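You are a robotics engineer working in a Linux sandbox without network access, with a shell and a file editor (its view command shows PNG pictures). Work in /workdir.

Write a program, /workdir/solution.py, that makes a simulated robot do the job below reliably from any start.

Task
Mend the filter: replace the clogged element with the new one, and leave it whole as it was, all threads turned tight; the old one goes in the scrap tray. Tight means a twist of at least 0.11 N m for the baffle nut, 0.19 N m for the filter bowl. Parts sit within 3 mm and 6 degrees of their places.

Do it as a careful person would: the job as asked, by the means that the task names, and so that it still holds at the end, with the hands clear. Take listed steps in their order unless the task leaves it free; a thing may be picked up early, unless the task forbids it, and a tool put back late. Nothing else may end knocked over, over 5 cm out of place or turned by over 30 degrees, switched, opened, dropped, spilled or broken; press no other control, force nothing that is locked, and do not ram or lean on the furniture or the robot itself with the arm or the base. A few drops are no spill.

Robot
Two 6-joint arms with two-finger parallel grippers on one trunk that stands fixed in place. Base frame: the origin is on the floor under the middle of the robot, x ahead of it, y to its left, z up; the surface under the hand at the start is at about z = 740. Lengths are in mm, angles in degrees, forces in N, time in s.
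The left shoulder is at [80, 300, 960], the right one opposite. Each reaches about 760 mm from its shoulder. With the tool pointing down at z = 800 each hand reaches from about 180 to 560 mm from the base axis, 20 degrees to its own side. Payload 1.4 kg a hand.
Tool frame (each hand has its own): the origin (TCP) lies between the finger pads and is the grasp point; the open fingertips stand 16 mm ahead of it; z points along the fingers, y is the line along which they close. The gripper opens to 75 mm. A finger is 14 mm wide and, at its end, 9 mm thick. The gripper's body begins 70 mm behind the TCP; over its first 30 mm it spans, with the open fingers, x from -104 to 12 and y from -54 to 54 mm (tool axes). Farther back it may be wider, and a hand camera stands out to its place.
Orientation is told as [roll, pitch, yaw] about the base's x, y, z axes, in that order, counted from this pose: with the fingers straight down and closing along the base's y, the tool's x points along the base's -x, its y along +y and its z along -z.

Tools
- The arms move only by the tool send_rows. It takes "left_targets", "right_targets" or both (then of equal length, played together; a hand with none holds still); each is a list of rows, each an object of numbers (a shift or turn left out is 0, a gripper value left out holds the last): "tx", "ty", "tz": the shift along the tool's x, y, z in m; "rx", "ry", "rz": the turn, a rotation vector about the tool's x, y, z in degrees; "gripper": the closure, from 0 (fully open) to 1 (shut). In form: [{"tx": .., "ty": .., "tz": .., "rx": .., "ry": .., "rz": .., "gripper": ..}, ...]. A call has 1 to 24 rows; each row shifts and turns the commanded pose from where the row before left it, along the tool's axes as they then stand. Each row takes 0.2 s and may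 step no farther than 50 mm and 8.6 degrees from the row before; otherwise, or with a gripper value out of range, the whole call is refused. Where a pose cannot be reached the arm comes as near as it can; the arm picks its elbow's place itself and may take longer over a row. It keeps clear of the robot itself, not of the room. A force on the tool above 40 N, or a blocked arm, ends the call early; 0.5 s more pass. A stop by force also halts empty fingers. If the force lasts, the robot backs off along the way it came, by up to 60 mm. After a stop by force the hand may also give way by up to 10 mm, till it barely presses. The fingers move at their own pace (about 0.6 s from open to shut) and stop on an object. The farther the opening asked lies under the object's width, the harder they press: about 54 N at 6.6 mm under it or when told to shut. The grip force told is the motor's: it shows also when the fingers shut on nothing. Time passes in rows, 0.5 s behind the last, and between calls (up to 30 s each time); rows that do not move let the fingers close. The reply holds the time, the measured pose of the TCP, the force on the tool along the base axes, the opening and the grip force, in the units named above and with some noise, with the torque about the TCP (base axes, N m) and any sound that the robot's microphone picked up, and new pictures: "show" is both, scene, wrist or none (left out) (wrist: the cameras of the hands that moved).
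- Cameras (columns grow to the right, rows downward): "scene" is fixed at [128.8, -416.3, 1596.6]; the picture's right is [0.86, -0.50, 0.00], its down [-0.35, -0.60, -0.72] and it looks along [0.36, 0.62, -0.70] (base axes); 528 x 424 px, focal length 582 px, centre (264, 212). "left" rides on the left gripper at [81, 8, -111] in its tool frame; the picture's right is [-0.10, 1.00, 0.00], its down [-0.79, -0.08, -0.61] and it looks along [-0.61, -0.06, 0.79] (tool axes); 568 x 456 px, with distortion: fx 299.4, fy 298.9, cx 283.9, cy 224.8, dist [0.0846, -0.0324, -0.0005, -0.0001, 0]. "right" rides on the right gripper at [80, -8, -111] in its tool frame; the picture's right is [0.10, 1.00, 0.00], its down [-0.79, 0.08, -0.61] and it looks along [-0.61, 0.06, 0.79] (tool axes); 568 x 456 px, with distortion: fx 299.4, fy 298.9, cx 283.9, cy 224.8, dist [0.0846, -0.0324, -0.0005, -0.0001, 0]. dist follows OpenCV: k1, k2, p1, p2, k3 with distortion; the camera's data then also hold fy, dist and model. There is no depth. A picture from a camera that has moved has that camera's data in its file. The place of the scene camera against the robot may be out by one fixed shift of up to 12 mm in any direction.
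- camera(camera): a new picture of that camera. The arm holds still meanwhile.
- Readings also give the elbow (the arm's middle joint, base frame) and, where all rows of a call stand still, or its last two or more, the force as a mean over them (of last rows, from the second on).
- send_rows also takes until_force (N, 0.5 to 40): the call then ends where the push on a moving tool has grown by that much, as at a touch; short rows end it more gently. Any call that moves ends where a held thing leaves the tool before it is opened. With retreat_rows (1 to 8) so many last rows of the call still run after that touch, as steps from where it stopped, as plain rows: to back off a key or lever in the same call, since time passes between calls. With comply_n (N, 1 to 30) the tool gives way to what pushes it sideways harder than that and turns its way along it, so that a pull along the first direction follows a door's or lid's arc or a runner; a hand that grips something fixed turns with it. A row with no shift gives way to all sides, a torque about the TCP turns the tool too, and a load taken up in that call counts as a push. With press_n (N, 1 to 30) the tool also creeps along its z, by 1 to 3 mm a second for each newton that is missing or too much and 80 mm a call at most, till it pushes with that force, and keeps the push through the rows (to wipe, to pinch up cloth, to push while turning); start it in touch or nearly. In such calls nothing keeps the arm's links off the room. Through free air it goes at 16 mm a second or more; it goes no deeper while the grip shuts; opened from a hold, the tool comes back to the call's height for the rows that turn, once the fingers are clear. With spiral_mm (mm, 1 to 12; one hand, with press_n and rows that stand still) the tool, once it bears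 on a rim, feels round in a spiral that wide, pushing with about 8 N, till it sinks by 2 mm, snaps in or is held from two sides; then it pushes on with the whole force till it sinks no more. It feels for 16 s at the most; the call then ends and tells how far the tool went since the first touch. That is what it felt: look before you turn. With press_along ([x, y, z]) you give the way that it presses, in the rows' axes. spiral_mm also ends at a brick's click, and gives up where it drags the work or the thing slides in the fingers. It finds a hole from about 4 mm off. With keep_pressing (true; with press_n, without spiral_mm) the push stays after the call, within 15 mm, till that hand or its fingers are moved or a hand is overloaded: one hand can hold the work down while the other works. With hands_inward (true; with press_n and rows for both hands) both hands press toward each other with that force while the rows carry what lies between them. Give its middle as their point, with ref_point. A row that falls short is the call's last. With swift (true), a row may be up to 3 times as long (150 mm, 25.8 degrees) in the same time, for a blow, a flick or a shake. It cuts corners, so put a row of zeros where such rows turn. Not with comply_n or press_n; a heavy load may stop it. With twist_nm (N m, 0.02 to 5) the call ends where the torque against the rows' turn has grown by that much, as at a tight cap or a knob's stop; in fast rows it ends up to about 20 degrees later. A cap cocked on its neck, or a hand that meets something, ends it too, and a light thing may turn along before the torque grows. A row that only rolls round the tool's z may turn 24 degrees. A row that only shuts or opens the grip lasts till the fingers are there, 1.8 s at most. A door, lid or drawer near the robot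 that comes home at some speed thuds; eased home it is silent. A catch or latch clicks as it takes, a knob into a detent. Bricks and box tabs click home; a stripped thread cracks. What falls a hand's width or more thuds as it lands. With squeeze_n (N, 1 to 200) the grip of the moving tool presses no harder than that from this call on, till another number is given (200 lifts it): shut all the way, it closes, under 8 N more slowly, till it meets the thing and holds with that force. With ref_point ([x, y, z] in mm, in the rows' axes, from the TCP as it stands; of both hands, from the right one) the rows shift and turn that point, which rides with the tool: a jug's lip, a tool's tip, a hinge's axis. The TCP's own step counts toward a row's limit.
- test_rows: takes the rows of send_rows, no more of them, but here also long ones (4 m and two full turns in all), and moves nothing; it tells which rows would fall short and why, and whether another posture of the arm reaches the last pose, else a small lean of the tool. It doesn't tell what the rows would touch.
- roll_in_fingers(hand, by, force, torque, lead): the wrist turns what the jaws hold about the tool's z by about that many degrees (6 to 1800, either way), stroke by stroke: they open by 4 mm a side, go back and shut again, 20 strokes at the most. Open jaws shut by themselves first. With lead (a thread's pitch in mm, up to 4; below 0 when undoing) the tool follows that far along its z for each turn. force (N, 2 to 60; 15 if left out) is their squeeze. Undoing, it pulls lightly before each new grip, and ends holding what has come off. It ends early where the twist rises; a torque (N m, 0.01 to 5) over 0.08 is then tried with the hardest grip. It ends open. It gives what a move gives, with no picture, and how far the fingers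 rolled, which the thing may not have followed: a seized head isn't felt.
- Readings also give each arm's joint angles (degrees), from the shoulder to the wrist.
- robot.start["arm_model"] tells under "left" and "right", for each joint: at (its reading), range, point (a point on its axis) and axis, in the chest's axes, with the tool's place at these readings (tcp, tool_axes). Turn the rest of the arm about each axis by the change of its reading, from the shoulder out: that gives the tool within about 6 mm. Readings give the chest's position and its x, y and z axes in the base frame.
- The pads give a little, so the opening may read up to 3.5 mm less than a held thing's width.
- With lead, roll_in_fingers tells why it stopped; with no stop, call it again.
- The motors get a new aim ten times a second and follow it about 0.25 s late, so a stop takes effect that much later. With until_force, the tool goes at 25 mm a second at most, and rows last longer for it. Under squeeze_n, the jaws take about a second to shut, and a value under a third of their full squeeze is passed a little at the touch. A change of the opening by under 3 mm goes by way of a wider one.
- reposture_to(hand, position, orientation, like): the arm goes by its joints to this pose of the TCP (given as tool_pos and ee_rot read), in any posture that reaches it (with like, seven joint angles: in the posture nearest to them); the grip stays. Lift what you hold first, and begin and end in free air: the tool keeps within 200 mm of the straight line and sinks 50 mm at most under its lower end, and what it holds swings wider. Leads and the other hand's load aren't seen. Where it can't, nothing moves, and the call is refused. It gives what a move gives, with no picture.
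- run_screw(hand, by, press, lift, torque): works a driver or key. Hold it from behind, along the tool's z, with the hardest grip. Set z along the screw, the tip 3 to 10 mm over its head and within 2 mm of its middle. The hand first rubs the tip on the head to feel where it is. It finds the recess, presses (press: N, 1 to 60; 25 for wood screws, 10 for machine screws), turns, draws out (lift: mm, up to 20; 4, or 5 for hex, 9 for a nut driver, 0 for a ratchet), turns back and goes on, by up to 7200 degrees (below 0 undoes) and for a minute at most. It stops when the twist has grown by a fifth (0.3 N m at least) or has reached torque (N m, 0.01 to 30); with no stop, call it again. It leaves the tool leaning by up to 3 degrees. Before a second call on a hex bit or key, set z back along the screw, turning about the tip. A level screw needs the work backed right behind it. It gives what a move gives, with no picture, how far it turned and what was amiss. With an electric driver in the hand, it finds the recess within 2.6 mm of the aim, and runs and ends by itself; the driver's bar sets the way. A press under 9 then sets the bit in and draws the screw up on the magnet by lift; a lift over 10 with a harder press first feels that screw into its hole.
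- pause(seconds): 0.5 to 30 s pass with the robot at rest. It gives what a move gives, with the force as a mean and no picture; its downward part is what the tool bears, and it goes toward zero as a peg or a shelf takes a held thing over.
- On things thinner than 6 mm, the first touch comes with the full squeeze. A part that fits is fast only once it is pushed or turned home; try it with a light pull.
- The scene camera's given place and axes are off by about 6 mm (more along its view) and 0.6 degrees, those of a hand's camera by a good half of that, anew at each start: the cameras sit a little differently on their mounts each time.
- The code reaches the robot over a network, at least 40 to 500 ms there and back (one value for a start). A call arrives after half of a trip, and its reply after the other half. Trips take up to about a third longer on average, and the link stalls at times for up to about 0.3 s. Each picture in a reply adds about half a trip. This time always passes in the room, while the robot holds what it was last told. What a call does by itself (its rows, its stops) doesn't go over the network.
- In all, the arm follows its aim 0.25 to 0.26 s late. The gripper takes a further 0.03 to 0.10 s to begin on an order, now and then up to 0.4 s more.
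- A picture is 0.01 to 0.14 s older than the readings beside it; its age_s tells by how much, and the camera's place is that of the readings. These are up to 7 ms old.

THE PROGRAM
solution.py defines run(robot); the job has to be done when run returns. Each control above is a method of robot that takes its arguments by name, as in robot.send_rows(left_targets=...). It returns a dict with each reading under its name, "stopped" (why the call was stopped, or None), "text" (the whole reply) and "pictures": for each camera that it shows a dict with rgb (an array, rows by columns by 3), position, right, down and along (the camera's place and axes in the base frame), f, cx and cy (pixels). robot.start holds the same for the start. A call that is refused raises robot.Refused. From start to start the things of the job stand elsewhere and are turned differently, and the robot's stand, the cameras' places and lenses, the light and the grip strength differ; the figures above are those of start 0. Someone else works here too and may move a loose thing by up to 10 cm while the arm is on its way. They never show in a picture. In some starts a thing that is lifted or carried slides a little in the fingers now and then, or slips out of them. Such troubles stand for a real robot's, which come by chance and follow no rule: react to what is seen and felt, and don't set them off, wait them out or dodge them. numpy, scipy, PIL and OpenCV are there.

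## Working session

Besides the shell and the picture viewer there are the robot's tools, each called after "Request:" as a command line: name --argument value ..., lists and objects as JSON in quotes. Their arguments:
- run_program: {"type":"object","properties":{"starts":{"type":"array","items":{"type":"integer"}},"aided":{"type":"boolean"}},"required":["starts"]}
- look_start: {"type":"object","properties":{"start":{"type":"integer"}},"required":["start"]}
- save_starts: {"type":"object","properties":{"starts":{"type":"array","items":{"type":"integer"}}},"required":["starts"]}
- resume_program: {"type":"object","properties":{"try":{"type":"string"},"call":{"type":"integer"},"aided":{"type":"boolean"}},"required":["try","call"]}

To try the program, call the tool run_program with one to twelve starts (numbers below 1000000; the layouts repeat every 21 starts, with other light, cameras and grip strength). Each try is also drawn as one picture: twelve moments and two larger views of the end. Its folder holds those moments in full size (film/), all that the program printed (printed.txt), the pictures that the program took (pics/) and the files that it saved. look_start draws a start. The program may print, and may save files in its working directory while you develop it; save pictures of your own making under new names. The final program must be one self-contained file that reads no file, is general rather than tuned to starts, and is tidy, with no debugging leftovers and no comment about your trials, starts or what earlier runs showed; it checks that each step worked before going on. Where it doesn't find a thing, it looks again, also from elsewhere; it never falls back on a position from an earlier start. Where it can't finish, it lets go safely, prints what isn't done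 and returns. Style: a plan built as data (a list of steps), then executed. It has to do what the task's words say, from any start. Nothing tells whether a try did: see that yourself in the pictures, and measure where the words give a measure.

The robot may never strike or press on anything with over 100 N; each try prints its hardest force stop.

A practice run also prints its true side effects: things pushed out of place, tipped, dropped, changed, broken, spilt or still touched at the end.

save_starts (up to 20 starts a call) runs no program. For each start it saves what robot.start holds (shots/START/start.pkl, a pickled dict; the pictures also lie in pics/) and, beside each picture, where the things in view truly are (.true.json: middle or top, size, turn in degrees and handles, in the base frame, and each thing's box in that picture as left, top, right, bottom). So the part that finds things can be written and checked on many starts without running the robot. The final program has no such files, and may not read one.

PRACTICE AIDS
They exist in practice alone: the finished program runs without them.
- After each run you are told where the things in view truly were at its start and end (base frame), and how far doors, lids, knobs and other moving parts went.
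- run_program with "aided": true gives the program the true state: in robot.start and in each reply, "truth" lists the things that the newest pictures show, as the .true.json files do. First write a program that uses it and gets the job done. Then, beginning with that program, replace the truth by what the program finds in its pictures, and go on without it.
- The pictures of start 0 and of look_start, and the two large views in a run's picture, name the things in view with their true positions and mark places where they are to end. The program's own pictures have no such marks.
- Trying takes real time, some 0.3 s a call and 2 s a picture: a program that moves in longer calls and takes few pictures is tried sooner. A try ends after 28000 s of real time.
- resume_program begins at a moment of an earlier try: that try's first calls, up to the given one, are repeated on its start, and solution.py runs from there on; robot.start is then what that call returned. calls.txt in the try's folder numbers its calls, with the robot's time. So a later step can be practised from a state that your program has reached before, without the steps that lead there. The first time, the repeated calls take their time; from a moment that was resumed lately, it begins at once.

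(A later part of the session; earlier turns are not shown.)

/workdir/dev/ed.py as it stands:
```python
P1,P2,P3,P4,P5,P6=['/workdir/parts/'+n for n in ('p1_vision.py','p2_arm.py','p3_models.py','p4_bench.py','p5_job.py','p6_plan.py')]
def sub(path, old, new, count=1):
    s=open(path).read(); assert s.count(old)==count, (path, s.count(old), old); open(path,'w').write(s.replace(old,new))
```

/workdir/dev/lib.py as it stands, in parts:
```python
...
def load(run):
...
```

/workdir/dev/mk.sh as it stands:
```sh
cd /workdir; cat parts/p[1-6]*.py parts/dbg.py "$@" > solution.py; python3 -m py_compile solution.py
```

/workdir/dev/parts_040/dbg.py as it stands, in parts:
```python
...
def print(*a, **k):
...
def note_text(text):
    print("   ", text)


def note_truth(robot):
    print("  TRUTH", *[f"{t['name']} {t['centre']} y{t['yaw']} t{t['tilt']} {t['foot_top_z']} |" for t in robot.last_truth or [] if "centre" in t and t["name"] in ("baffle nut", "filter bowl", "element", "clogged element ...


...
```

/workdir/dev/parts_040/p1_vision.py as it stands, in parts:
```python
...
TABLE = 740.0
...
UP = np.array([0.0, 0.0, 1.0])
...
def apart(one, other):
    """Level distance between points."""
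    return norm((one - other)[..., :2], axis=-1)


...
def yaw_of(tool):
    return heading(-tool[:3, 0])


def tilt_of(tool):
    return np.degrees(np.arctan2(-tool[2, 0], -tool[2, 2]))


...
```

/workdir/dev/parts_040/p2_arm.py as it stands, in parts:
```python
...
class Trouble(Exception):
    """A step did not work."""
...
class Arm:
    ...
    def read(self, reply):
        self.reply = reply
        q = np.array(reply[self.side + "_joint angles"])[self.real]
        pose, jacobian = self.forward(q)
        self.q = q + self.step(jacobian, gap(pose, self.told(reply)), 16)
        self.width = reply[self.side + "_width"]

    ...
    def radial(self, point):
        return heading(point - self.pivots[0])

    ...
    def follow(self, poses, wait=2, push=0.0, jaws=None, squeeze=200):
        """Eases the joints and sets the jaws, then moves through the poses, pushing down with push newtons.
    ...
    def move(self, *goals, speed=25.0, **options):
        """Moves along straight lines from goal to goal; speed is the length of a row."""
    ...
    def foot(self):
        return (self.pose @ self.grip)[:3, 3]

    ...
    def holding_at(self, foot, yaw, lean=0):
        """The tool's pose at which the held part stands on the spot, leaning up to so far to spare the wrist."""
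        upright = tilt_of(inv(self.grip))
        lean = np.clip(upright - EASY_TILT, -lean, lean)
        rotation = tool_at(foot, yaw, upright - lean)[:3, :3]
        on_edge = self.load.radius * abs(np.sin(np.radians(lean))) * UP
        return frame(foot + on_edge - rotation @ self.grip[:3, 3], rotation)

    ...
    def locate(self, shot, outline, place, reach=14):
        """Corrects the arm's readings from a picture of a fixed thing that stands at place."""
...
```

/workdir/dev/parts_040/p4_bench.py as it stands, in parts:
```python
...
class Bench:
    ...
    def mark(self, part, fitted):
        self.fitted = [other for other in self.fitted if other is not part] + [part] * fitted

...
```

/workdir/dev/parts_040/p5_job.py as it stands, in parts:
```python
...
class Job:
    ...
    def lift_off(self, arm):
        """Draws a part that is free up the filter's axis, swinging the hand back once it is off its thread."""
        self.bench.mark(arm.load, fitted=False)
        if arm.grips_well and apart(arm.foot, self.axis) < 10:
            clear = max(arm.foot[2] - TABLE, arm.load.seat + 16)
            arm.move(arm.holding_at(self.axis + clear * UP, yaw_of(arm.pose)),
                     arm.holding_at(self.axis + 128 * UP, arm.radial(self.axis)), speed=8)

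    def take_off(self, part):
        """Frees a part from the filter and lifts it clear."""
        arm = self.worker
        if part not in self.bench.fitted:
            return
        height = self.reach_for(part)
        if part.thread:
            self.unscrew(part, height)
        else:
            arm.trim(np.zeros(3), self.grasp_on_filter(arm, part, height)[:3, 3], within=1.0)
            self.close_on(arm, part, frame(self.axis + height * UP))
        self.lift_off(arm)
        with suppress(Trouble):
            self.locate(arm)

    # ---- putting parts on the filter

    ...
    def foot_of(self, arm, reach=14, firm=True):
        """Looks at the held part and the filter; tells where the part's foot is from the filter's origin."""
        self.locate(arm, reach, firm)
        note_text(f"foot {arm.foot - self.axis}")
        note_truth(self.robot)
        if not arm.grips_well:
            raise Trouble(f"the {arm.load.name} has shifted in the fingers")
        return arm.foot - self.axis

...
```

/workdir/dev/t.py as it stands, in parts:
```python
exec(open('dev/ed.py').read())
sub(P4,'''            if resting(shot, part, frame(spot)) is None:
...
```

View /workdir/dev/z1.png

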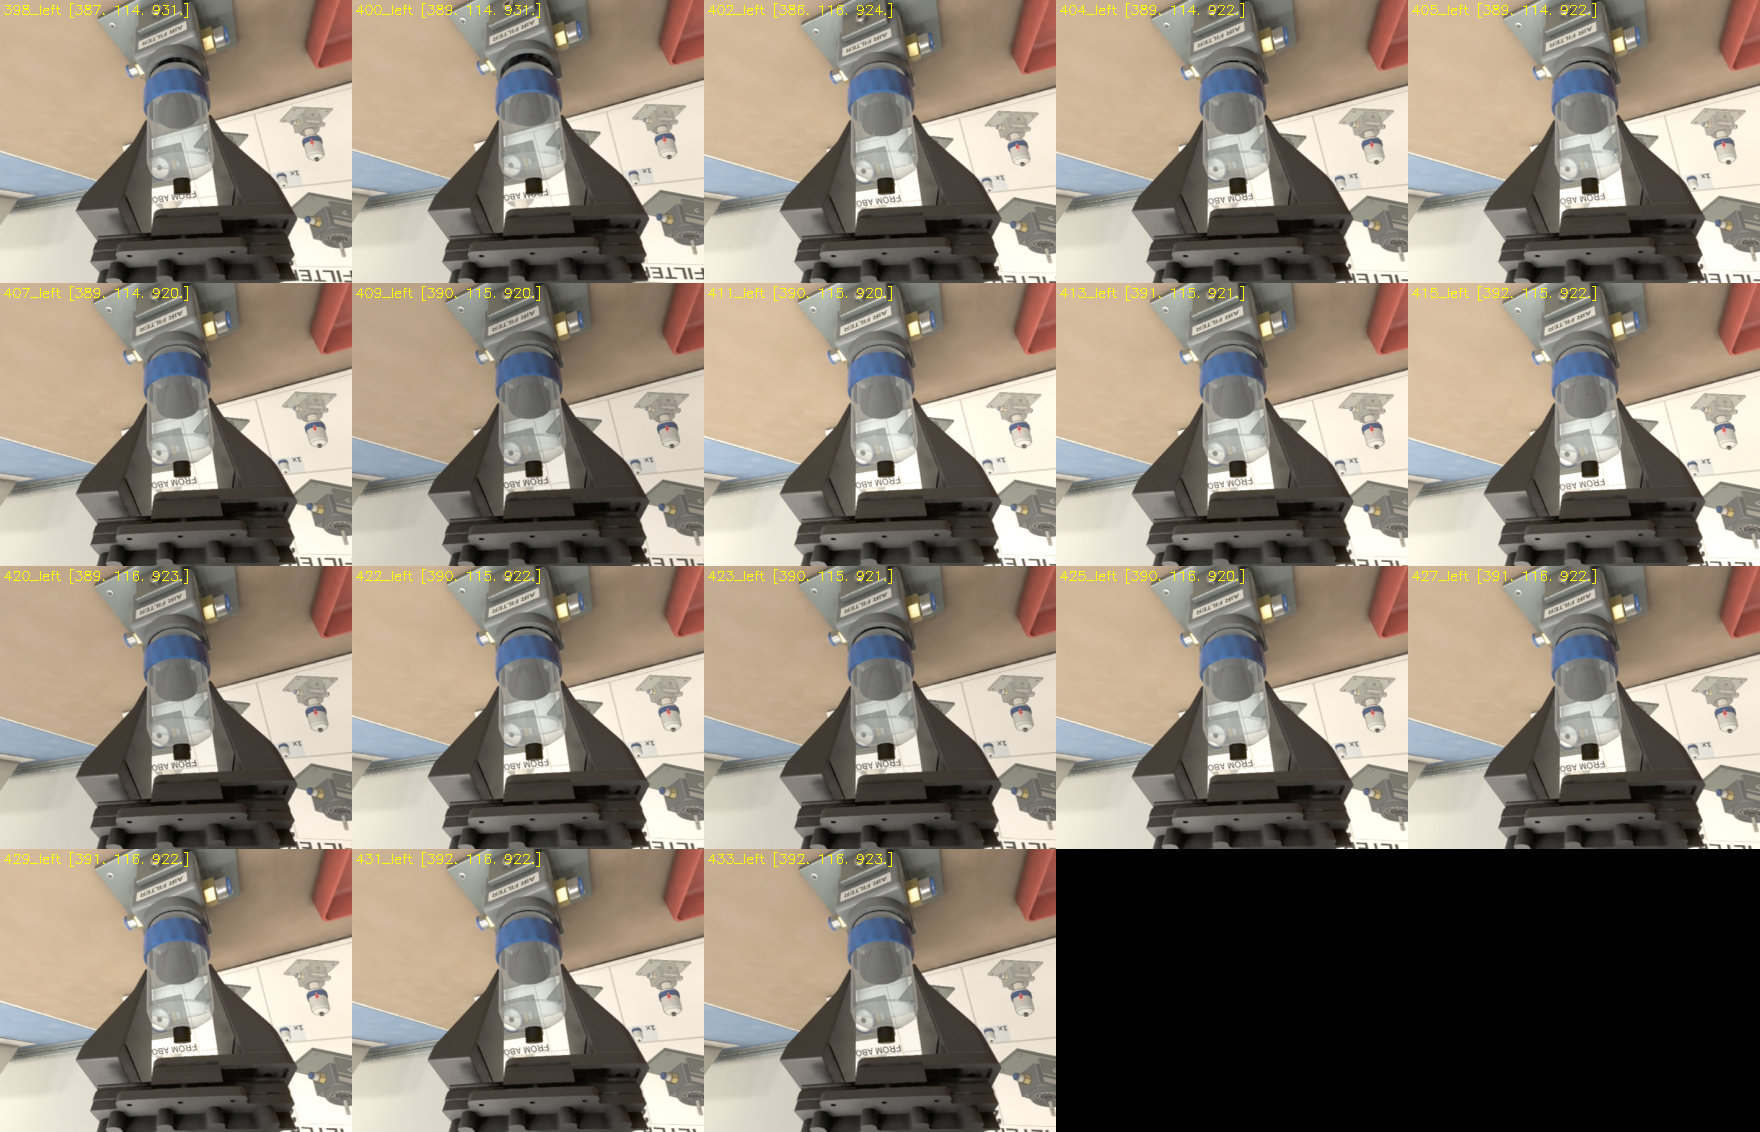

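View /workdir/dev/z.png

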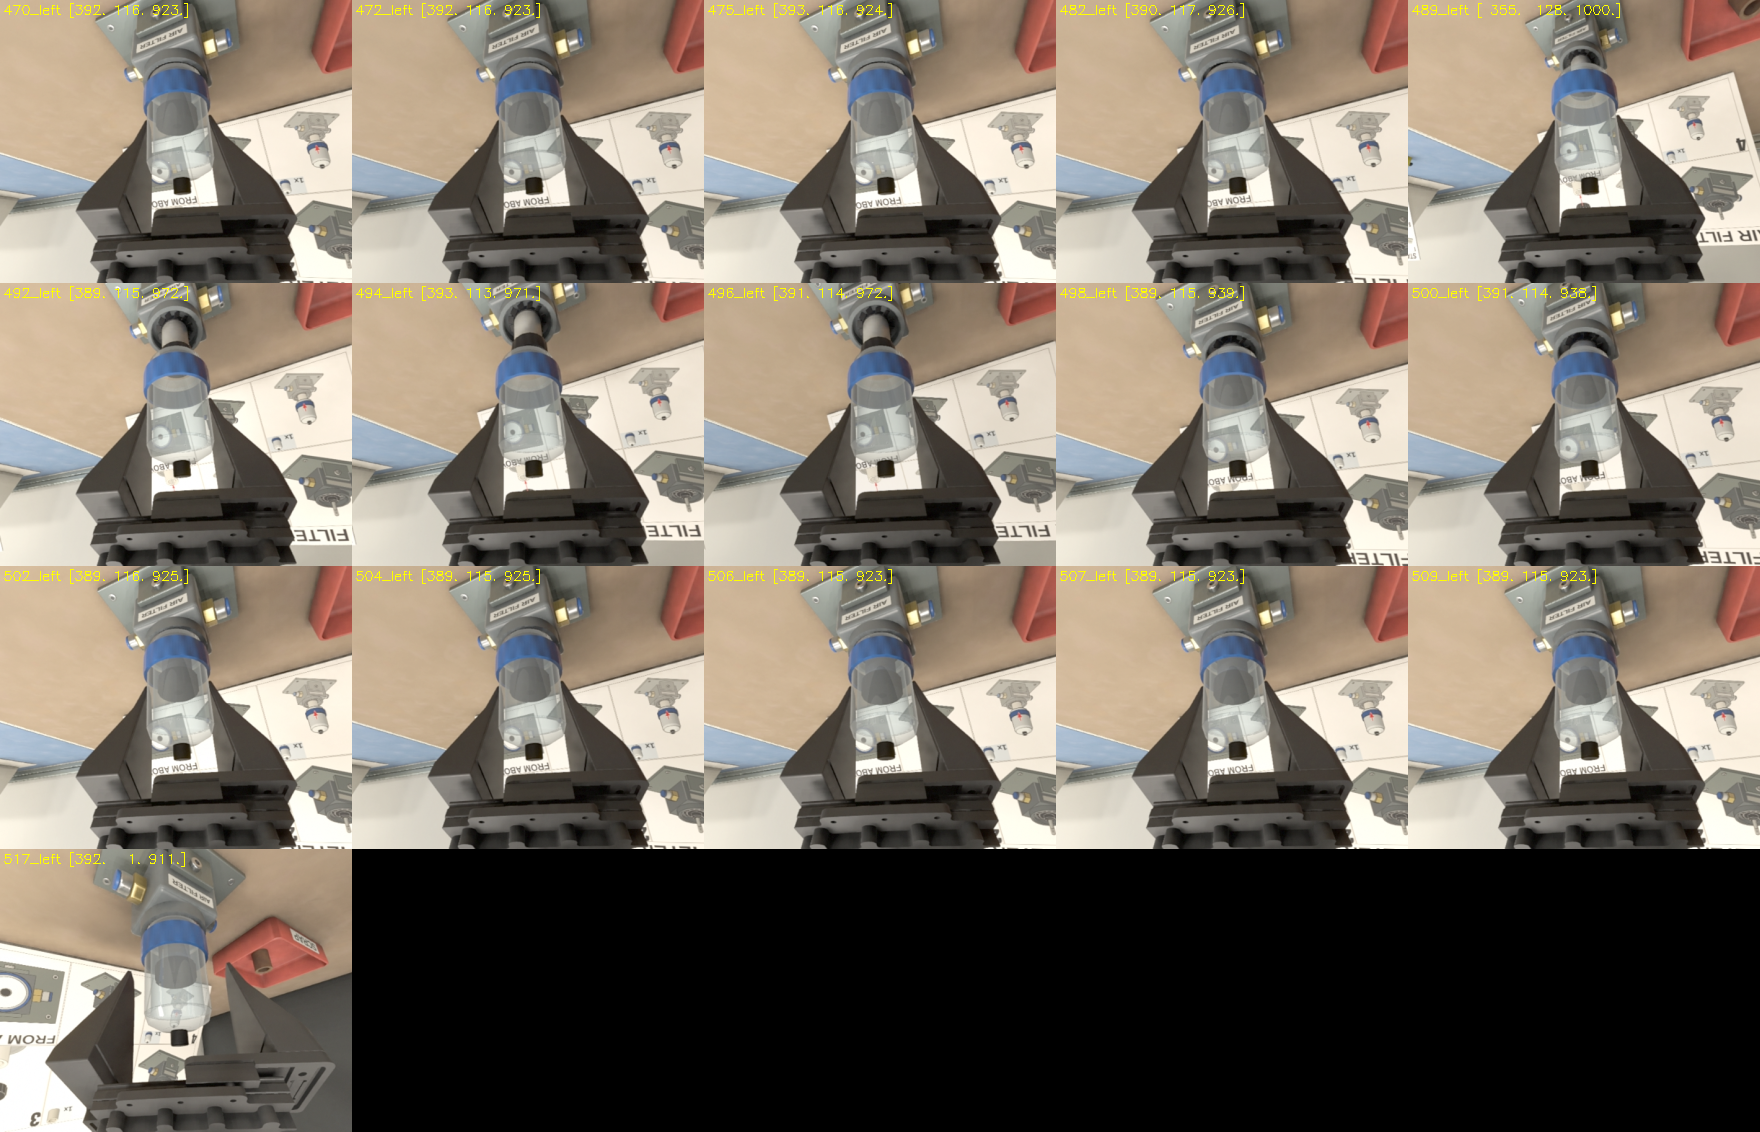

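```bash
cd /workdir && python3 - <<'E'
import glob,re,collections
for act in ('4_put_on','5_put_on','6_put_on'):
    print('##',act)
    for f in sorted(glob.glob('/workdir/runs/03[1-9]*/debug.txt')):
        t=open(f).read().split('\n')
        cur=None;n=0;r=0;segs=0
        for l in t:
            if l.startswith('====='):
                cur=re.search(r'\d+_\w+',l).group(0); segs+=cur==act
            if cur==act and l.strip().startswith('foot'): n+=1
            if cur==act and 'rise' in l: r+=1
        if n: print(f.split('/')[-2][:11],n,r,segs,end=' | ')
    print()
E
awk '/===== .*6_put_on/{p=1} /===== .*6_run_down/{p=0} p' runs/034_start46/debug.txt | grep -E "foot|TRUTH|rise" | cut -c1-220 | head -60
```

```text
## 4_put_on
031_start22 10 0 1 | 031_start23 7 0 1 | 031_start27 7 0 1 | 031_start28 9 0 1 | 031_start29 8 0 1 | 031_start30 9 0 1 | 031_start31 7 0 1 | 031_start32 7 0 1 | 031_start33 8 0 1 | 031_start34 11 0 1 | 031_start35 9 0 1 | 034_start24 8 0 1 | 034_start29 8 0 1 | 034_start36 7 0 2 | 034_start37 8 0 1 | 034_start38 14 0 1 | 034_start39 8 0 1 | 034_start40 8 0 1 | 034_start41 9 0 1 | 034_start42 8 0 1 | 034_start45 8 0 1 | 034_start46 9 0 1 | 034_start53 11 0 1 | 
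## 5_put_on
031_start22 7 2 1 | 031_start23 8 2 1 | 031_start27 8 2 1 | 031_start28 9 2 1 | 031_start30 7 2 1 | 031_start31 7 2 1 | 031_start32 6 2 1 | 031_start33 7 2 1 | 031_start34 8 2 1 | 031_start35 7 2 1 | 034_start24 11 2 1 | 034_start29 6 2 1 | 034_start36 8 2 1 | 034_start37 8 2 1 | 034_start38 7 2 1 | 034_start39 7 2 1 | 034_start40 5 2 1 | 034_start41 5 2 1 | 034_start42 7 2 1 | 034_start45 7 2 1 | 034_start46 8 2 1 | 034_start53 6 2 1 | 
## 6_put_on
031_start22 10 2 1 | 031_start23 11 2 1 | 031_start27 8 2 1 | 031_start28 10 2 1 | 031_start30 10 2 1 | 031_start31 9 2 1 | 031_start32 10 2 1 | 031_start33 13 2 1 | 031_start34 21 2 1 | 031_start35 8 2 1 | 034_start24 10 2 1 | 034_start29 14 2 1 | 034_start36 12 2 1 | 034_start37 12 2 1 | 034_start38 12 2 1 | 034_start39 10 2 1 | 034_start40 11 2 1 | 034_start41 11 2 1 | 034_start42 10 2 1 | 034_start45 9 2 1 | 034_start46 46 4 2 | 034_start53 13 2 1 | 
    foot [-44.8    9.97 147.62]
  TRUTH element [497.0, 120.0, 820.0] y45.0 t0 [804.0, 836.0] | baffle nut [498.0, 120.0, 842.0] y-155.0 t0 [836.0, 849.0] | filter bowl [456.0, 129.0, 931.0] y-58.0 t3 [883.0, 979.0] |
    foot [ -5.45   0.73 114.18]
  TRUTH element [497.0, 120.0, 820.0] y45.0 t0 [804.0, 836.0] | baffle nut [498.0, 120.0, 842.0] y-155.0 t0 [836.0, 849.0] | filter bowl [496.0, 120.0, 897.0] y-58.0 t5 [848.0, 946.0] |
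    foot [  0.66  -1.38 114.68]
  TRUTH element [497.0, 120.0, 820.0] y45.0 t0 [804.0, 836.0] | baffle nut [498.0, 120.0, 842.0] y-155.0 t0 [836.0, 849.0] | filter bowl [501.0, 118.0, 898.0] y-58.0 t4 [849.0, 946.0] |
    foot [-4.19  0.89 82.03]
  TRUTH element [497.0, 120.0, 820.0] y45.0 t0 [804.0, 836.0] | baffle nut [498.0, 120.0, 842.0] y-155.0 t0 [836.0, 849.0] | filter bowl [497.0, 120.0, 866.0] y-58.0 t4 [817.0, 914.0] |
    foot [-2.75  0.28 80.86]
  TRUTH element [497.0, 120.0, 820.0] y45.0 t0 [804.0, 836.0] | baffle nut [498.0, 120.0, 842.0] y-155.0 t0 [836.0, 849.0] | filter bowl [499.0, 119.0, 864.0] y-58.0 t4 [816.0, 913.0] |
    foot [ 0.14  0.34 79.97]
  TRUTH element [497.0, 120.0, 820.0] y45.0 t0 [804.0, 836.0] | baffle nut [498.0, 120.0, 842.0] y-155.0 t0 [836.0, 849.0] | filter bowl [501.0, 119.0, 863.0] y-58.0 t4 [815.0, 912.0] |
    foot [-3.43  1.91 69.56]
  TRUTH element [497.0, 120.0, 820.0] y45.0 t0 [804.0, 836.0] | baffle nut [498.0, 120.0, 842.0] y-155.0 t0 [836.0, 849.0] | filter bowl [498.0, 121.0, 853.0] y-58.0 t4 [804.0, 902.0] |
    foot [ 0.47 -0.66 70.14]
  TRUTH element [497.0, 120.0, 820.0] y45.0 t0 [804.0, 836.0] | baffle nut [498.0, 120.0, 842.0] y-155.0 t0 [836.0, 849.0] | filter bowl [501.0, 119.0, 854.0] y-58.0 t4 [805.0, 902.0] |
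    foot [ 0.59 -0.75 69.88]
  TRUTH element [497.0, 120.0, 820.0] y45.0 t0 [804.0, 836.0] | baffle nut [498.0, 120.0, 842.0] y-155.0 t0 [836.0, 849.0] | filter bowl [501.0, 119.0, 853.0] y-58.0 t4 [805.0, 902.0] |
    foot [-0.06 -0.21 67.48]
  TRUTH element [497.0, 120.0, 820.0] y45.0 t0 [804.0, 836.0] | baffle nut [498.0, 120.0, 842.0] y-155.0 t0 [836.0, 849.0] | filter bowl [501.0, 119.0, 851.0] y-58.0 t4 [803.0, 900.0] |
    foot [-0.11 -0.04 67.54]
  TRUTH element [497.0, 120.0, 820.0] y45.0 t0 [804.0, 836.0] | baffle nut [498.0, 120.0, 842.0] y-155.0 t0 [836.0, 849.0] | filter bowl [501.0, 119.0, 851.0] y-58.0 t4 [803.0, 900.0] |
    foot [-0.2  -0.03 67.63]
  TRUTH element [497.0, 120.0, 820.0] y45.0 t0 [804.0, 836.0] | baffle nut [498.0, 120.0, 842.0] y-155.0 t0 [836.0, 849.0] | filter bowl [501.0, 119.0, 851.0] y-58.0 t4 [803.0, 900.0] |
    foot [-0.24 -0.11 67.65]
  TRUTH element [497.0, 120.0, 820.0] y45.0 t0 [804.0, 836.0] | baffle nut [498.0, 120.0, 842.0] y-155.0 t0 [836.0, 849.0] | filter bowl [501.0, 119.0, 851.0] y-58.0 t4 [802.0, 900.0] |
    foot [-0.26 -0.11 67.7 ]
  TRUTH element [497.0, 120.0, 820.0] y45.0 t0 [804.0, 836.0] | baffle nut [498.0, 120.0, 842.0] y-155.0 t0 [836.0, 849.0] | filter bowl [501.0, 119.0, 851.0] y-58.0 t5 [802.0, 900.0] |
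    foot [-0.57  0.23 67.9 ]
  TRUTH element [497.0, 120.0, 820.0] y45.0 t0 [804.0, 836.0] | baffle nut [498.0, 120.0, 842.0] y-155.0 t0 [836.0, 849.0] | filter bowl [501.0, 119.0, 851.0] y-58.0 t4 [802.0, 900.0] |
    foot [-0.48  0.19 67.75]
  TRUTH element [497.0, 120.0, 820.0] y45.0 t0 [804.0, 836.0] | baffle nut [498.0, 120.0, 842.0] y-155.0 t0 [836.0, 849.0] | filter bowl [501.0, 119.0, 851.0] y-58.0 t4 [802.0, 900.0] |
    foot [-0.3   0.13 67.54]
  TRUTH element [497.0, 120.0, 820.0] y45.0 t0 [804.0, 836.0] | baffle nut [498.0, 120.0, 842.0] y-155.0 t0 [836.0, 849.0] | filter bowl [501.0, 119.0, 851.0] y-58.0 t4 [802.0, 900.0] |
    foot [-0.12  0.06 67.52]
  TRUTH element [497.0, 120.0, 820.0] y45.0 t0 [804.0, 836.0] | baffle nut [498.0, 120.0, 842.0] y-155.0 t0 [836.0, 849.0] | filter bowl [501.0, 119.0, 851.0] y-58.0 t4 [802.0, 900.0] |
    foot [-0.11  0.01 67.5 ]
  TRUTH element [497.0, 120.0, 820.0] y45.0 t0 [804.0, 836.0] | baffle nut [498.0, 120.0, 842.0] y-155.0 t0 [836.0, 849.0] | filter bowl [501.0, 119.0, 851.0] y-58.0 t4 [802.0, 900.0] |
    foot [-0.37  0.14 67.88]
  TRUTH element [497.0, 120.0, 820.0] y45.0 t0 [804.0, 836.0] | baffle nut [498.0, 120.0, 842.0] y-155.0 t0 [836.0, 849.0] | filter bowl [501.0, 119.0, 851.0] y-58.0 t4 [802.0, 900.0] |
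    foot [-0.44  0.09 67.86]
  TRUTH element [497.0, 120.0, 820.0] y45.0 t0 [804.0, 836.0] | baffle nut [498.0, 120.0, 842.0] y-155.0 t0 [836.0, 849.0] | filter bowl [501.0, 119.0, 851.0] y-58.0 t5 [802.0, 900.0] |
    foot [-0.48  0.17 67.72]
  TRUTH element [497.0, 120.0, 820.0] y45.0 t0 [804.0, 836.0] | baffle nut [498.0, 120.0, 842.0] y-155.0 t0 [836.0, 849.0] | filter bowl [501.0, 120.0, 851.0] y-58.0 t4 [803.0, 900.0] |
    foot [-0.37  0.13 67.54]
  TRUTH element [497.0, 120.0, 820.0] y45.0 t0 [804.0, 836.0] | baffle nut [498.0, 120.0, 842.0] y-155.0 t0 [836.0, 849.0] | filter bowl [501.0, 120.0, 851.0] y-58.0 t4 [803.0, 900.0] |
    foot [-0.27  0.17 67.52]
  TRUTH element [497.0, 120.0, 820.0] y45.0 t0 [804.0, 836.0] | baffle nut [498.0, 120.0, 842.0] y-155.0 t0 [836.0, 849.0] | filter bowl [501.0, 120.0, 851.0] y-58.0 t4 [803.0, 899.0] |
    foot [-0.23  0.09 67.64]
  TRUTH element [497.0, 120.0, 820.0] y45.0 t0 [804.0, 836.0] | baffle nut [498.0, 120.0, 842.0] y-155.0 t0 [836.0, 849.0] | filter bowl [501.0, 120.0, 851.0] y-58.0 t4 [803.0, 899.0] |
    foot [-0.22  0.08 67.68]
  TRUTH element [497.0, 120.0, 820.0] y45.0 t0 [804.0, 836.0] | baffle nut [498.0, 120.0, 842.0] y-155.0 t0 [836.0, 849.0] | filter bowl [501.0, 119.0, 851.0] y-58.0 t4 [802.0, 900.0] |
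    foot [-0.24  0.05 67.7 ]
  TRUTH element [497.0, 120.0, 820.0] y45.0 t0 [804.0, 836.0] | baffle nut [498.0, 120.0, 842.0] y-155.0 t0 [836.0, 849.0] | filter bowl [501.0, 119.0, 851.0] y-58.0 t4 [802.0, 900.0] |
    foot [-0.23  0.05 67.7 ]
  TRUTH element [497.0, 120.0, 820.0] y45.0 t0 [804.0, 836.0] | baffle nut [498.0, 120.0, 842.0] y-155.0 t0 [836.0, 849.0] | filter bowl [501.0, 119.0, 851.0] y-58.0 t4 [802.0, 900.0] |
    foot [-2.01  0.78 68.7 ]
  TRUTH element [497.0, 120.0, 820.0] y45.0 t0 [804.0, 836.0] | baffle nut [498.0, 120.0, 842.0] y-155.0 t0 [836.0, 849.0] | filter bowl [499.0, 120.0, 852.0] y-58.0 t4 [803.0, 901.0] |
    foot [-0.78  0.3  68.51]
  TRUTH element [497.0, 120.0, 820.0] y45.0 t0 [804.0, 836.0] | baffle nut [498.0, 120.0, 842.0] y-155.0 t0 [836.0, 849.0] | filter bowl [500.0, 120.0, 852.0] y-58.0 t4 [804.0, 901.0] |
```

```bash
cd /workdir && python3 - <<'E'
# number of pictures in each clean run, as a measure of retries
import glob
for d in sorted(glob.glob('/workdir/runs/036*')+glob.glob('/workdir/runs/040*')):
    c=open(d+'/calls.txt').read().strip().split('\n')
    print(d.split('/')[-1],len(c),c[-1].split()[1],sum('camera' in l for l in c), open(d+'/printed.txt').read().replace('\n',' / ')[:200])
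E
cat dev/whole.py; ls dev
```

```text
036_start105 420 1176.8 98 The filter is mended. / 
036_start106 417 1020.6 95 Trouble at 'screw the baffle nut on': the baffle nut has been moved. / The filter is mended. / 
036_start107 405 1005.2 90 The filter is mended. / 
036_start108 404 1057.6 88 The filter is mended. / 
036_start109 397 974.8 89 The filter is mended. / 
036_start110 508 1405.0 124 Trouble at 'screw the baffle nut on': the baffle nut has been moved. / Trouble at 'screw the baffle nut on': the fingers missed the baffle nut. / Trouble at 'screw the bowl on': the bowl doesn't stand
036_start111 414 999.6 87 Trouble at 'fit the new element': the new element has been moved. / The filter is mended. / 
036_start112 469 1125.6 112 Trouble at 'fit the new element': the right arm stopped: stopped in row 9 (right hand): the held thing left the tool; the commanded pose is now the measured one. / The filter is mended. / 
036_start113 405 1097.5 88 The filter is mended. / 
036_start114 415 1004.2 93 Trouble at 'screw the baffle nut on': the baffle nut has been moved. / The filter is mended. / 
036_start115 423 1061.2 95 The filter is mended. / 
036_start116 401 1068.3 88 The filter is mended. / 
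040_start117 441 1300.4 99 Trouble at 'screw the baffle nut on': the baffle nut has been moved. / The filter is mended. / 
040_start118 411 1173.7 91 The filter is mended. / 
040_start119 408 1127.8 90 Trouble at 'screw the bowl on': the bowl has been moved. / The filter is mended. / 
040_start120 415 1169.8 92 The filter is mended. / 
040_start121 411 1077.7 89 The filter is mended. / 
040_start122 498 1166.3 129 Trouble at 'screw the bowl on': the bowl doesn't go into its place. / The filter is mended. / 
040_start123 454 1224.7 101 The filter is mended. / 
040_start124 416 1039.7 89 The filter is mended. / 
040_start125 450 1069.7 98 Trouble at 'unscrew the bowl': the left arm stopped: stopped in row 7 (left hand): the arm was blocked; the commanded pose is now the measured one. / Trouble at 'screw the baffle nut on': the baffle n
040_start126 397 998.4 84 The filter is mended. / 
040_start127 420 1022.2 94 The filter is mended. / 
040_start128 399 1061.2 89 The filter is mended. / 


real_run = run


def run(robot):
    try:
        real_run(Spy(robot))
    finally:
        dump()
ba.py
bias.py
bowl.py
bundle.py
common.py
cov.py
cov2.py
cov3.py
cp.py
crop.py
drop.py
e1.py
e10.py
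e11.py
e12.py
e13.py
e14.py
e15.py
e2.py
e3.py
e4.py
e5.py
e6.py
e7.py
e8.py
e9.py
ed.py
eng.py
fil.py
final.py
final_036.py
final_040.py
fing.py
fr.py
fr2.py
ft.py
kin.py
lay.py
lg.sh
lib.py
ly.py
m.py
m0.png
m1.png
mk.sh
mkdrop.sh
mont.py
o1.py
o2.py
o3.py
o4.py
o5.py
o6.py
o7.py
o8.py
o9.py
parts_028
parts_029
parts_031
parts_036
parts_037
parts_040
parts_old
pp.py
reg.py
res.sh
setup.py
sh.py
slides.py
steps.py
summ.py
sv.py
t.py
t2.py
tl.py
tone.py
tone2.py
tq.py
tr.py
tri.py
whole.py
xlib.py
y.png
z.png
z1.png
```

```bash
cd /workdir && python3 - <<'E'
exec(open('dev/ed.py').read())
sub(P5,'''        """Draws a part that is free up the filter's axis, swinging the hand back once it is off its thread."""
        self.bench.mark(arm.load, fitted=False)
        if arm.grips_well and apart(arm.foot, self.axis) < 10:
            clear = max(arm.foot[2] - TABLE, arm.load.seat + 16)
            arm.move(arm.holding_at(self.axis + clear * UP, yaw_of(arm.pose)),
                     arm.holding_at(self.axis + 128 * UP, arm.radial(self.axis)), speed=8)
''','''        """Draws a part that is free up the filter's axis, and swings the hand back once it is seen to follow."""
        part = arm.load
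        self.bench.mark(part, fitted=False)
        if arm.grips_well and apart(arm.foot, self.axis) < 10:
            clear = max(arm.foot[2] - TABLE, part.seat + 19)
            for pose in (arm.holding_at(self.axis + clear * UP, yaw_of(arm.pose)),
                         arm.holding_at(self.axis + 128 * UP, arm.radial(self.axis))):
                arm.move(pose, speed=8)
                with suppress(Trouble):
                    self.locate(arm)
                note_text(f"lifted {arm.foot - self.axis} seen {arm.grip_seen}")
                note_truth(self.robot)
                if arm.foot[2] < TABLE + part.seat + 10:
                    raise Trouble(f"the {part.name} stays on the filter")
''')
sub(P5,'''        self.lift_off(arm)
        with suppress(Trouble):
            self.locate(arm)

''','''        self.lift_off(arm)

''')
sub(P5,'''        note_text(f"foot {arm.foot - self.axis}")
''','''        note_text(f"foot {arm.foot - self.axis} lean {np.degrees((arm.pose @ arm.grip)[:2, 2])} tilt {tilt_of(inv(arm.grip)):.1f}")
''')
E
sh dev/mk.sh dev/whole.py
```

```text
(no output)
```

Request:
run_program --starts '[122,125,46,34,123,117,29,53]' --aided true

```text
start 122: the program ran to its end; ended at 1045 s after 414 calls; force stops 0; side effects: none; picture: runs/041_start122/film.png
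truly, at the start (base frame, mm): element middle [401.0, 47.0, 756.0], turned -3.0 degrees; baffle nut middle [498.0, 70.0, 842.0], turned -90.0 degrees; filter bowl middle [498.0, 70.0, 844.0], turned -90.0 degrees; clogged element middle [498.0, 70.0, 820.0], turned -90.0 degrees; scrap tray top [528.0, 270.0, 744.0], turned -90.0 degrees; scrap tray middle [528.0, 270.0, 757.0], turned -90.0 degrees; feed cylinder middle [498.0, -583.0, 754.0], turned -90.0 degrees; light sensor middle [652.0, -605.0, 761.0], turned -90.0 degrees; leaflet middle [777.0, 83.0, 873.0], turned -87.0 degrees
truly, at the end (base frame, mm): element middle [499.0, 70.0, 820.0], turned 15.0 degrees; baffle nut middle [498.0, 70.0, 842.0], turned -120.0 degrees; filter bowl middle [498.0, 70.0, 844.0], turned -65.0 degrees; clogged element middle [531.0, 274.0, 760.0], turned -95.0 degrees; scrap tray top [528.0, 270.0, 744.0], turned -90.0 degrees; scrap tray middle [528.0, 270.0, 757.0], turned -90.0 degrees; feed cylinder middle [498.0, -583.0, 754.0], turned -90.0 degrees
The filter is mended.

start 125: the program ran to its end; ended at 1007 s after 414 calls; force stops 0; side effects: none; picture: runs/041_start125/film.png
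truly, at the start (base frame, mm): element middle [494.0, -188.0, 756.0], turned 7.0 degrees; baffle nut middle [498.0, 20.0, 842.0], turned -90.0 degrees; filter bowl middle [498.0, 20.0, 844.0], turned -90.0 degrees; clogged element middle [498.0, 20.0, 820.0], turned -90.0 degrees; scrap tray top [528.0, 220.0, 744.0], turned -90.0 degrees; scrap tray middle [528.0, 220.0, 757.0], turned -90.0 degrees; feed cylinder middle [498.0, -633.0, 754.0], turned -90.0 degrees; light sensor middle [652.0, -590.0, 761.0], turned -90.0 degrees; leaflet middle [796.0, -105.0, 873.0], turned -75.0 degrees; light sensor middle [652.0, -655.0, 761.0], turned -90.0 degrees
truly, at the end (base frame, mm): element middle [499.0, 20.0, 820.0], turned 4.0 degrees; baffle nut middle [498.0, 20.0, 842.0], turned -119.0 degrees; filter bowl middle [498.0, 20.0, 844.0], turned -62.0 degrees; clogged element middle [536.0, 226.0, 760.0], turned -97.0 degrees; scrap tray top [528.0, 220.0, 744.0], turned -90.0 degrees; scrap tray middle [528.0, 220.0, 757.0], turned -90.0 degrees; feed cylinder middle [498.0, -633.0, 754.0], turned -90.0 degrees
The filter is mended.

start 46: the program ran to its end; ended at 1132 s after 407 calls; force stops 0; side effects: none; picture: runs/041_start46/film.png
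truly, at the start (base frame, mm): element middle [571.0, 8.0, 756.0], turned 30.0 degrees; baffle nut middle [498.0, 120.0, 842.0], turned -90.0 degrees; filter bowl middle [498.0, 120.0, 844.0], turned -90.0 degrees; clogged element middle [498.0, 120.0, 820.0], turned -90.0 degrees; scrap tray top [528.0, 320.0, 744.0], turned -90.0 degrees; scrap tray middle [528.0, 320.0, 757.0], turned -90.0 degrees; feed cylinder middle [498.0, -533.0, 754.0], turned -90.0 degrees; light sensor middle [652.0, -555.0, 761.0], turned -90.0 degrees; pusher middle [588.0, -597.0, 752.0], turned -90.0 degrees
truly, at the end (base frame, mm): element middle [497.0, 120.0, 820.0], turned 45.0 degrees; baffle nut middle [498.0, 120.0, 842.0], turned -121.0 degrees; filter bowl middle [498.0, 120.0, 844.0], turned -59.0 degrees; clogged element middle [530.0, 323.0, 760.0], turned -110.0 degrees; scrap tray top [528.0, 320.0, 744.0], turned -90.0 degrees; scrap tray middle [528.0, 320.0, 757.0], turned -90.0 degrees; feed cylinder middle [498.0, -533.0, 754.0], turned -90.0 degrees
The filter is mended.

start 34: the program ran to its end; ended at 1133 s after 429 calls; force stops 0; side effects: none; picture: runs/041_start34/film.png
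truly, at the start (base frame, mm): element middle [451.0, -237.0, 756.0], turned 166.0 degrees; baffle nut middle [498.0, 20.0, 842.0], turned -90.0 degrees; filter bowl middle [498.0, 20.0, 844.0], turned -90.0 degrees; scrap tray top [528.0, 220.0, 744.0], turned -90.0 degrees; scrap tray middle [528.0, 220.0, 757.0], turned -90.0 degrees; feed cylinder middle [498.0, -633.0, 754.0], turned -90.0 degrees; light sensor middle [652.0, -590.0, 761.0], turned -90.0 degrees
truly, at the end (base frame, mm): element middle [497.0, 20.0, 820.0], turned 169.0 degrees; baffle nut middle [498.0, 20.0, 842.0], turned -119.0 degrees; filter bowl middle [498.0, 20.0, 844.0], turned -62.0 degrees; clogged element middle [531.0, 224.0, 760.0], turned -97.0 degrees; scrap tray top [528.0, 220.0, 744.0], turned -90.0 degrees; scrap tray middle [528.0, 220.0, 757.0], turned -90.0 degrees
The filter is mended.

start 123: the program ran to its end; ended at 1232 s after 453 calls; force stops 0; side effects: none; picture: runs/041_start123/film.png
truly, at the start (base frame, mm): element middle [470.0, -116.0, 756.0], turned 8.0 degrees; baffle nut middle [437.0, -55.0, 842.0], turned -135.0 degrees; filter bowl middle [437.0, -55.0, 844.0], turned -135.0 degrees; scrap tray top [600.0, 65.0, 744.0], turned -135.0 degrees; leaflet middle [563.0, -318.0, 873.0], turned -134.0 degrees; scrap tray middle [600.0, 65.0, 757.0], turned -135.0 degrees
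truly, at the end (base frame, mm): element middle [436.0, -55.0, 820.0], turned 83.0 degrees; baffle nut middle [437.0, -55.0, 842.0], turned -117.0 degrees; filter bowl middle [437.0, -55.0, 844.0], turned -111.0 degrees; clogged element middle [600.0, 64.0, 760.0], turned -86.0 degrees; scrap tray top [598.0, 67.0, 744.0], turned -134.0 degrees; leaflet middle [563.0, -318.0, 873.0], turned -134.0 degrees
Trouble at 'screw the baffle nut on': the baffle nut has been moved.
The filter is mended.

start 117: the program ran to its end; ended at 1367 s after 479 calls; force stops 0; side effects: none; picture: runs/041_start117/film.png
truly, at the start (base frame, mm): element middle [337.0, -112.0, 756.0], turned -57.0 degrees; baffle nut middle [437.0, -55.0, 842.0], turned -135.0 degrees; filter bowl middle [437.0, -55.0, 844.0], turned -135.0 degrees; clogged element middle [437.0, -55.0, 820.0], turned -135.0 degrees; scrap tray top [600.0, 65.0, 744.0], turned -135.0 degrees; leaflet middle [574.0, -286.0, 873.0], turned -120.0 degrees; scrap tray middle [600.0, 65.0, 757.0], turned -135.0 degrees
truly, at the end (base frame, mm): element middle [437.0, -55.0, 820.0], turned -30.0 degrees; baffle nut middle [437.0, -55.0, 842.0], turned -158.0 degrees; filter bowl middle [437.0, -55.0, 844.0], turned -111.0 degrees; clogged element middle [604.0, 69.0, 760.0], turned -153.0 degrees; scrap tray top [600.0, 65.0, 744.0], turned -135.0 degrees; leaflet middle [574.0, -286.0, 873.0], turned -120.0 degrees
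Trouble at 'fit the new element': the new element has been moved.
Trouble at 'fit the new element': the left arm stopped: stopped in row 10 (left hand): the held thing left the tool; the commanded pose is now the measured one.
The filter is mended.

start 29: the program ran to its end; ended at 1102 s after 410 calls; force stops 0; side effects: none; picture: runs/041_start29/film.png
truly, at the start (base frame, mm): element middle [356.0, 65.0, 756.0], turned 172.0 degrees; baffle nut middle [437.0, -55.0, 842.0], turned -135.0 degrees; filter bowl middle [437.0, -55.0, 844.0], turned -135.0 degrees; clogged element middle [437.0, -55.0, 820.0], turned -135.0 degrees; scrap tray top [600.0, 65.0, 744.0], turned -135.0 degrees; scrap tray middle [600.0, 65.0, 757.0], turned -135.0 degrees; leaflet middle [728.0, -203.0, 873.0], turned -123.0 degrees
truly, at the end (base frame, mm): element middle [438.0, -55.0, 820.0], turned 166.0 degrees; baffle nut middle [437.0, -55.0, 842.0], turned 175.0 degrees; filter bowl middle [437.0, -55.0, 844.0], turned -111.0 degrees; clogged element middle [602.0, 60.0, 760.0], turned -85.0 degrees; scrap tray top [598.0, 66.0, 744.0], turned -135.0 degrees
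The filter is mended.

start 53: the program ran to its end; ended at 1075 s after 419 calls; force stops 0; side effects: none; picture: runs/041_start53/film.png
truly, at the start (base frame, mm): element middle [319.0, -92.0, 756.0], turned -153.0 degrees; baffle nut middle [437.0, -55.0, 842.0], turned -135.0 degrees; filter bowl middle [437.0, -55.0, 844.0], turned -135.0 degrees; clogged element middle [437.0, -55.0, 820.0], turned -135.0 degrees; scrap tray top [600.0, 65.0, 744.0], turned -135.0 degrees; scrap tray middle [600.0, 65.0, 757.0], turned -135.0 degrees; leaflet middle [639.0, -252.0, 873.0], turned -155.0 degrees; light sensor middle [115.0, -595.0, 761.0], turned -135.0 degrees; feed cylinder middle [-24.0, -517.0, 754.0], turned -135.0 degrees; light sensor middle [69.0, -641.0, 761.0], turned -135.0 degrees
truly, at the end (base frame, mm): element middle [437.0, -55.0, 820.0], turned -80.0 degrees; baffle nut middle [437.0, -55.0, 842.0], turned -160.0 degrees; filter bowl middle [437.0, -55.0, 844.0], turned -109.0 degrees; clogged element middle [599.0, 72.0, 760.0], turned -159.0 degrees; scrap tray top [600.0, 65.0, 744.0], turned -135.0 degrees; light sensor middle [115.0, -595.0, 761.0], turned -135.0 degrees; feed cylinder middle [-24.0, -517.0, 754.0], turned -135.0 degrees; light sensor middle [69.0, -641.0, 761.0], turned -135.0 degrees; pusher middle [-6.0, -626.0, 752.0], turned -135.0 degrees
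The filter is mended.
```

```bash
cd /workdir && for d in runs/041*; do echo "## $d"; grep -A1 "lifted" $d/debug.txt | grep -v '^--' | sed -E 's/\[[0-9. ,-]*\] y[-0-9.]* //g' | cut -c1-200 | paste - - ; done
```

```text
## runs/041_start117
    lifted [-0.2   2.39 70.7 ] seen True	  TRUTH baffle nut t0 [836.0, 849.0] | filter bowl t1 [810.0, 904.0] | clogged element t0 [804.0, 836.0] |
    lifted [ -5.45  -0.28 120.44] seen True	  TRUTH baffle nut t0 [836.0, 849.0] | filter bowl t2 [859.0, 953.0] | clogged element t0 [804.0, 836.0] |
    lifted [  2.36  -0.1  116.18] seen True	  TRUTH baffle nut t1 [857.0, 871.0] | clogged element t0 [804.0, 836.0] |
    lifted [ -6.17   0.59 122.7 ] seen True	  TRUTH baffle nut t1 [863.0, 877.0] | clogged element t0 [804.0, 836.0] |
    lifted [-2.04  1.51 77.2 ] seen True	  TRUTH clogged element t1 [817.0, 850.0] |
    lifted [ -1.19   0.7  121.03] seen True	  TRUTH clogged element t1 [861.0, 893.0] |
## runs/041_start122
    lifted [-0.26  1.96 70.14] seen True	  TRUTH baffle nut t0 [836.0, 849.0] | filter bowl t0 [810.0, 903.0] | clogged element t0 [804.0, 836.0] |
    lifted [ -7.78   0.76 117.59] seen True	  TRUTH baffle nut t0 [836.0, 849.0] | filter bowl t2 [856.0, 951.0] | clogged element t0 [804.0, 836.0] |
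    lifted [  0.12   1.61 112.04] seen True	  TRUTH baffle nut t1 [853.0, 866.0] | clogged element t0 [804.0, 836.0] |
    lifted [ -6.45  -1.21 121.15] seen True	  TRUTH baffle nut t1 [861.0, 875.0] | clogged element t0 [804.0, 836.0] |
    lifted [-1.15  0.78 78.47] seen True	  TRUTH clogged element t0 [819.0, 851.0] |
    lifted [ -0.58   0.7  124.63] seen True	  TRUTH clogged element t0 [864.0, 897.0] |
## runs/041_start123
    lifted [ 0.4   2.15 74.34] seen True	  TRUTH baffle nut t0 [836.0, 849.0] | filter bowl t1 [814.0, 907.0] | clogged element t0 [804.0, 836.0] |
    lifted [ -8.29   0.19 119.73] seen True	  TRUTH baffle nut t0 [836.0, 849.0] | filter bowl t2 [858.0, 952.0] | clogged element t0 [804.0, 836.0] |
    lifted [ -0.73   3.25 111.55] seen True	  TRUTH baffle nut t1 [853.0, 866.0] | clogged element t0 [804.0, 836.0] |
    lifted [ -5.66   0.32 122.02] seen True	  TRUTH baffle nut t2 [862.0, 876.0] | clogged element t0 [804.0, 836.0] |
    lifted [-2.19  0.89 76.05] seen True	  TRUTH clogged element t1 [816.0, 849.0] |
    lifted [  0.    -0.34 122.71] seen True	  TRUTH clogged element t0 [863.0, 895.0] |
## runs/041_start125
    lifted [-2.08  2.25 69.23] seen True	  TRUTH baffle nut t0 [836.0, 849.0] | filter bowl t1 [809.0, 902.0] | clogged element t0 [804.0, 836.0] |
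    lifted [ -2.35   1.85 122.64] seen True	  TRUTH baffle nut t0 [836.0, 849.0] | filter bowl t1 [862.0, 955.0] | clogged element t0 [804.0, 836.0] |
    lifted [ -1.13   1.95 116.33] seen True	  TRUTH baffle nut t0 [857.0, 870.0] | clogged element t0 [804.0, 836.0] |
    lifted [ -2.43  -1.52 122.82] seen True	  TRUTH baffle nut t0 [863.0, 876.0] | clogged element t0 [804.0, 836.0] |
    lifted [-1.79  1.39 76.82] seen True	  TRUTH clogged element t1 [817.0, 849.0] |
    lifted [ -2.05   0.96 123.12] seen True	  TRUTH clogged element t1 [863.0, 895.0] |
## runs/041_start29
    lifted [-0.82  3.03 73.08] seen True	  TRUTH baffle nut t0 [836.0, 849.0] | filter bowl t1 [813.0, 906.0] | clogged element t0 [804.0, 836.0] |
    lifted [ -7.89   1.68 121.74] seen True	  TRUTH baffle nut t0 [836.0, 849.0] | filter bowl t2 [860.0, 955.0] | clogged element t0 [804.0, 836.0] |
    lifted [  0.62   1.15 113.43] seen True	  TRUTH baffle nut t0 [854.0, 867.0] | clogged element t0 [804.0, 836.0] |
    lifted [ -2.93   0.33 123.57] seen True	  TRUTH baffle nut t1 [864.0, 877.0] | clogged element t0 [804.0, 836.0] |
    lifted [-0.34  1.17 77.51] seen True	  TRUTH clogged element t1 [818.0, 850.0] |
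    lifted [ -1.53   2.62 125.9 ] seen True	  TRUTH clogged element t0 [865.0, 897.0] |
## runs/041_start34
    lifted [ 0.35  1.2  73.13] seen True	  TRUTH baffle nut t0 [836.0, 849.0] | filter bowl t1 [813.0, 906.0] | clogged element t0 [804.0, 836.0] |
    lifted [ -5.84   0.04 120.52] seen True	  TRUTH baffle nut t0 [836.0, 849.0] | filter bowl t2 [858.0, 953.0] | clogged element t0 [804.0, 836.0] |
    lifted [ -0.63   1.24 114.92] seen True	  TRUTH baffle nut t1 [855.0, 868.0] | clogged element t0 [804.0, 836.0] |
    lifted [ -7.82  -0.58 121.19] seen True	  TRUTH baffle nut t1 [860.0, 874.0] | clogged element t0 [804.0, 836.0] |
    lifted [-1.66 -0.85 77.93] seen True	  TRUTH clogged element t1 [818.0, 850.0] |
    lifted [ -1.12   0.3  123.89] seen True	  TRUTH clogged element t1 [863.0, 895.0] |
## runs/041_start46
    lifted [-2.46  3.21 71.11] seen True	  TRUTH baffle nut t0 [836.0, 849.0] | filter bowl t2 [810.0, 904.0] | clogged element t0 [804.0, 836.0] |
    lifted [ -7.78  -0.58 122.9 ] seen True	  TRUTH baffle nut t0 [836.0, 849.0] | filter bowl t2 [860.0, 955.0] | clogged element t0 [804.0, 836.0] |
    lifted [ -0.56   2.05 110.27] seen True	  TRUTH baffle nut t1 [851.0, 865.0] | clogged element t0 [804.0, 836.0] |
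    lifted [ -3.15  -0.97 125.37] seen True	  TRUTH baffle nut t1 [866.0, 879.0] | clogged element t0 [804.0, 836.0] |
    lifted [-0.66 -0.05 80.51] seen True	  TRUTH clogged element t0 [821.0, 853.0] |
    lifted [ -1.09   0.01 125.91] seen True	  TRUTH clogged element t0 [866.0, 898.0] |
## runs/041_start53
    lifted [ 0.13  2.49 75.4 ] seen True	  TRUTH baffle nut t0 [836.0, 849.0] | filter bowl t1 [815.0, 909.0] | clogged element t0 [804.0, 836.0] |
    lifted [ -7.23   0.98 118.39] seen True	  TRUTH baffle nut t0 [836.0, 849.0] | filter bowl t3 [856.0, 951.0] | clogged element t0 [804.0, 836.0] |
    lifted [  2.49  -1.11 117.2 ] seen True	  TRUTH baffle nut t1 [857.0, 871.0] | clogged element t0 [804.0, 836.0] |
    lifted [ -5.35   0.55 118.95] seen True	  TRUTH baffle nut t1 [859.0, 873.0] | clogged element t0 [804.0, 836.0] |
    lifted [-0.64  2.78 75.86] seen True	  TRUTH clogged element t1 [816.0, 848.0] |
    lifted [ -0.77   1.32 122.11] seen True	  TRUTH clogged element t1 [862.0, 894.0] |
```

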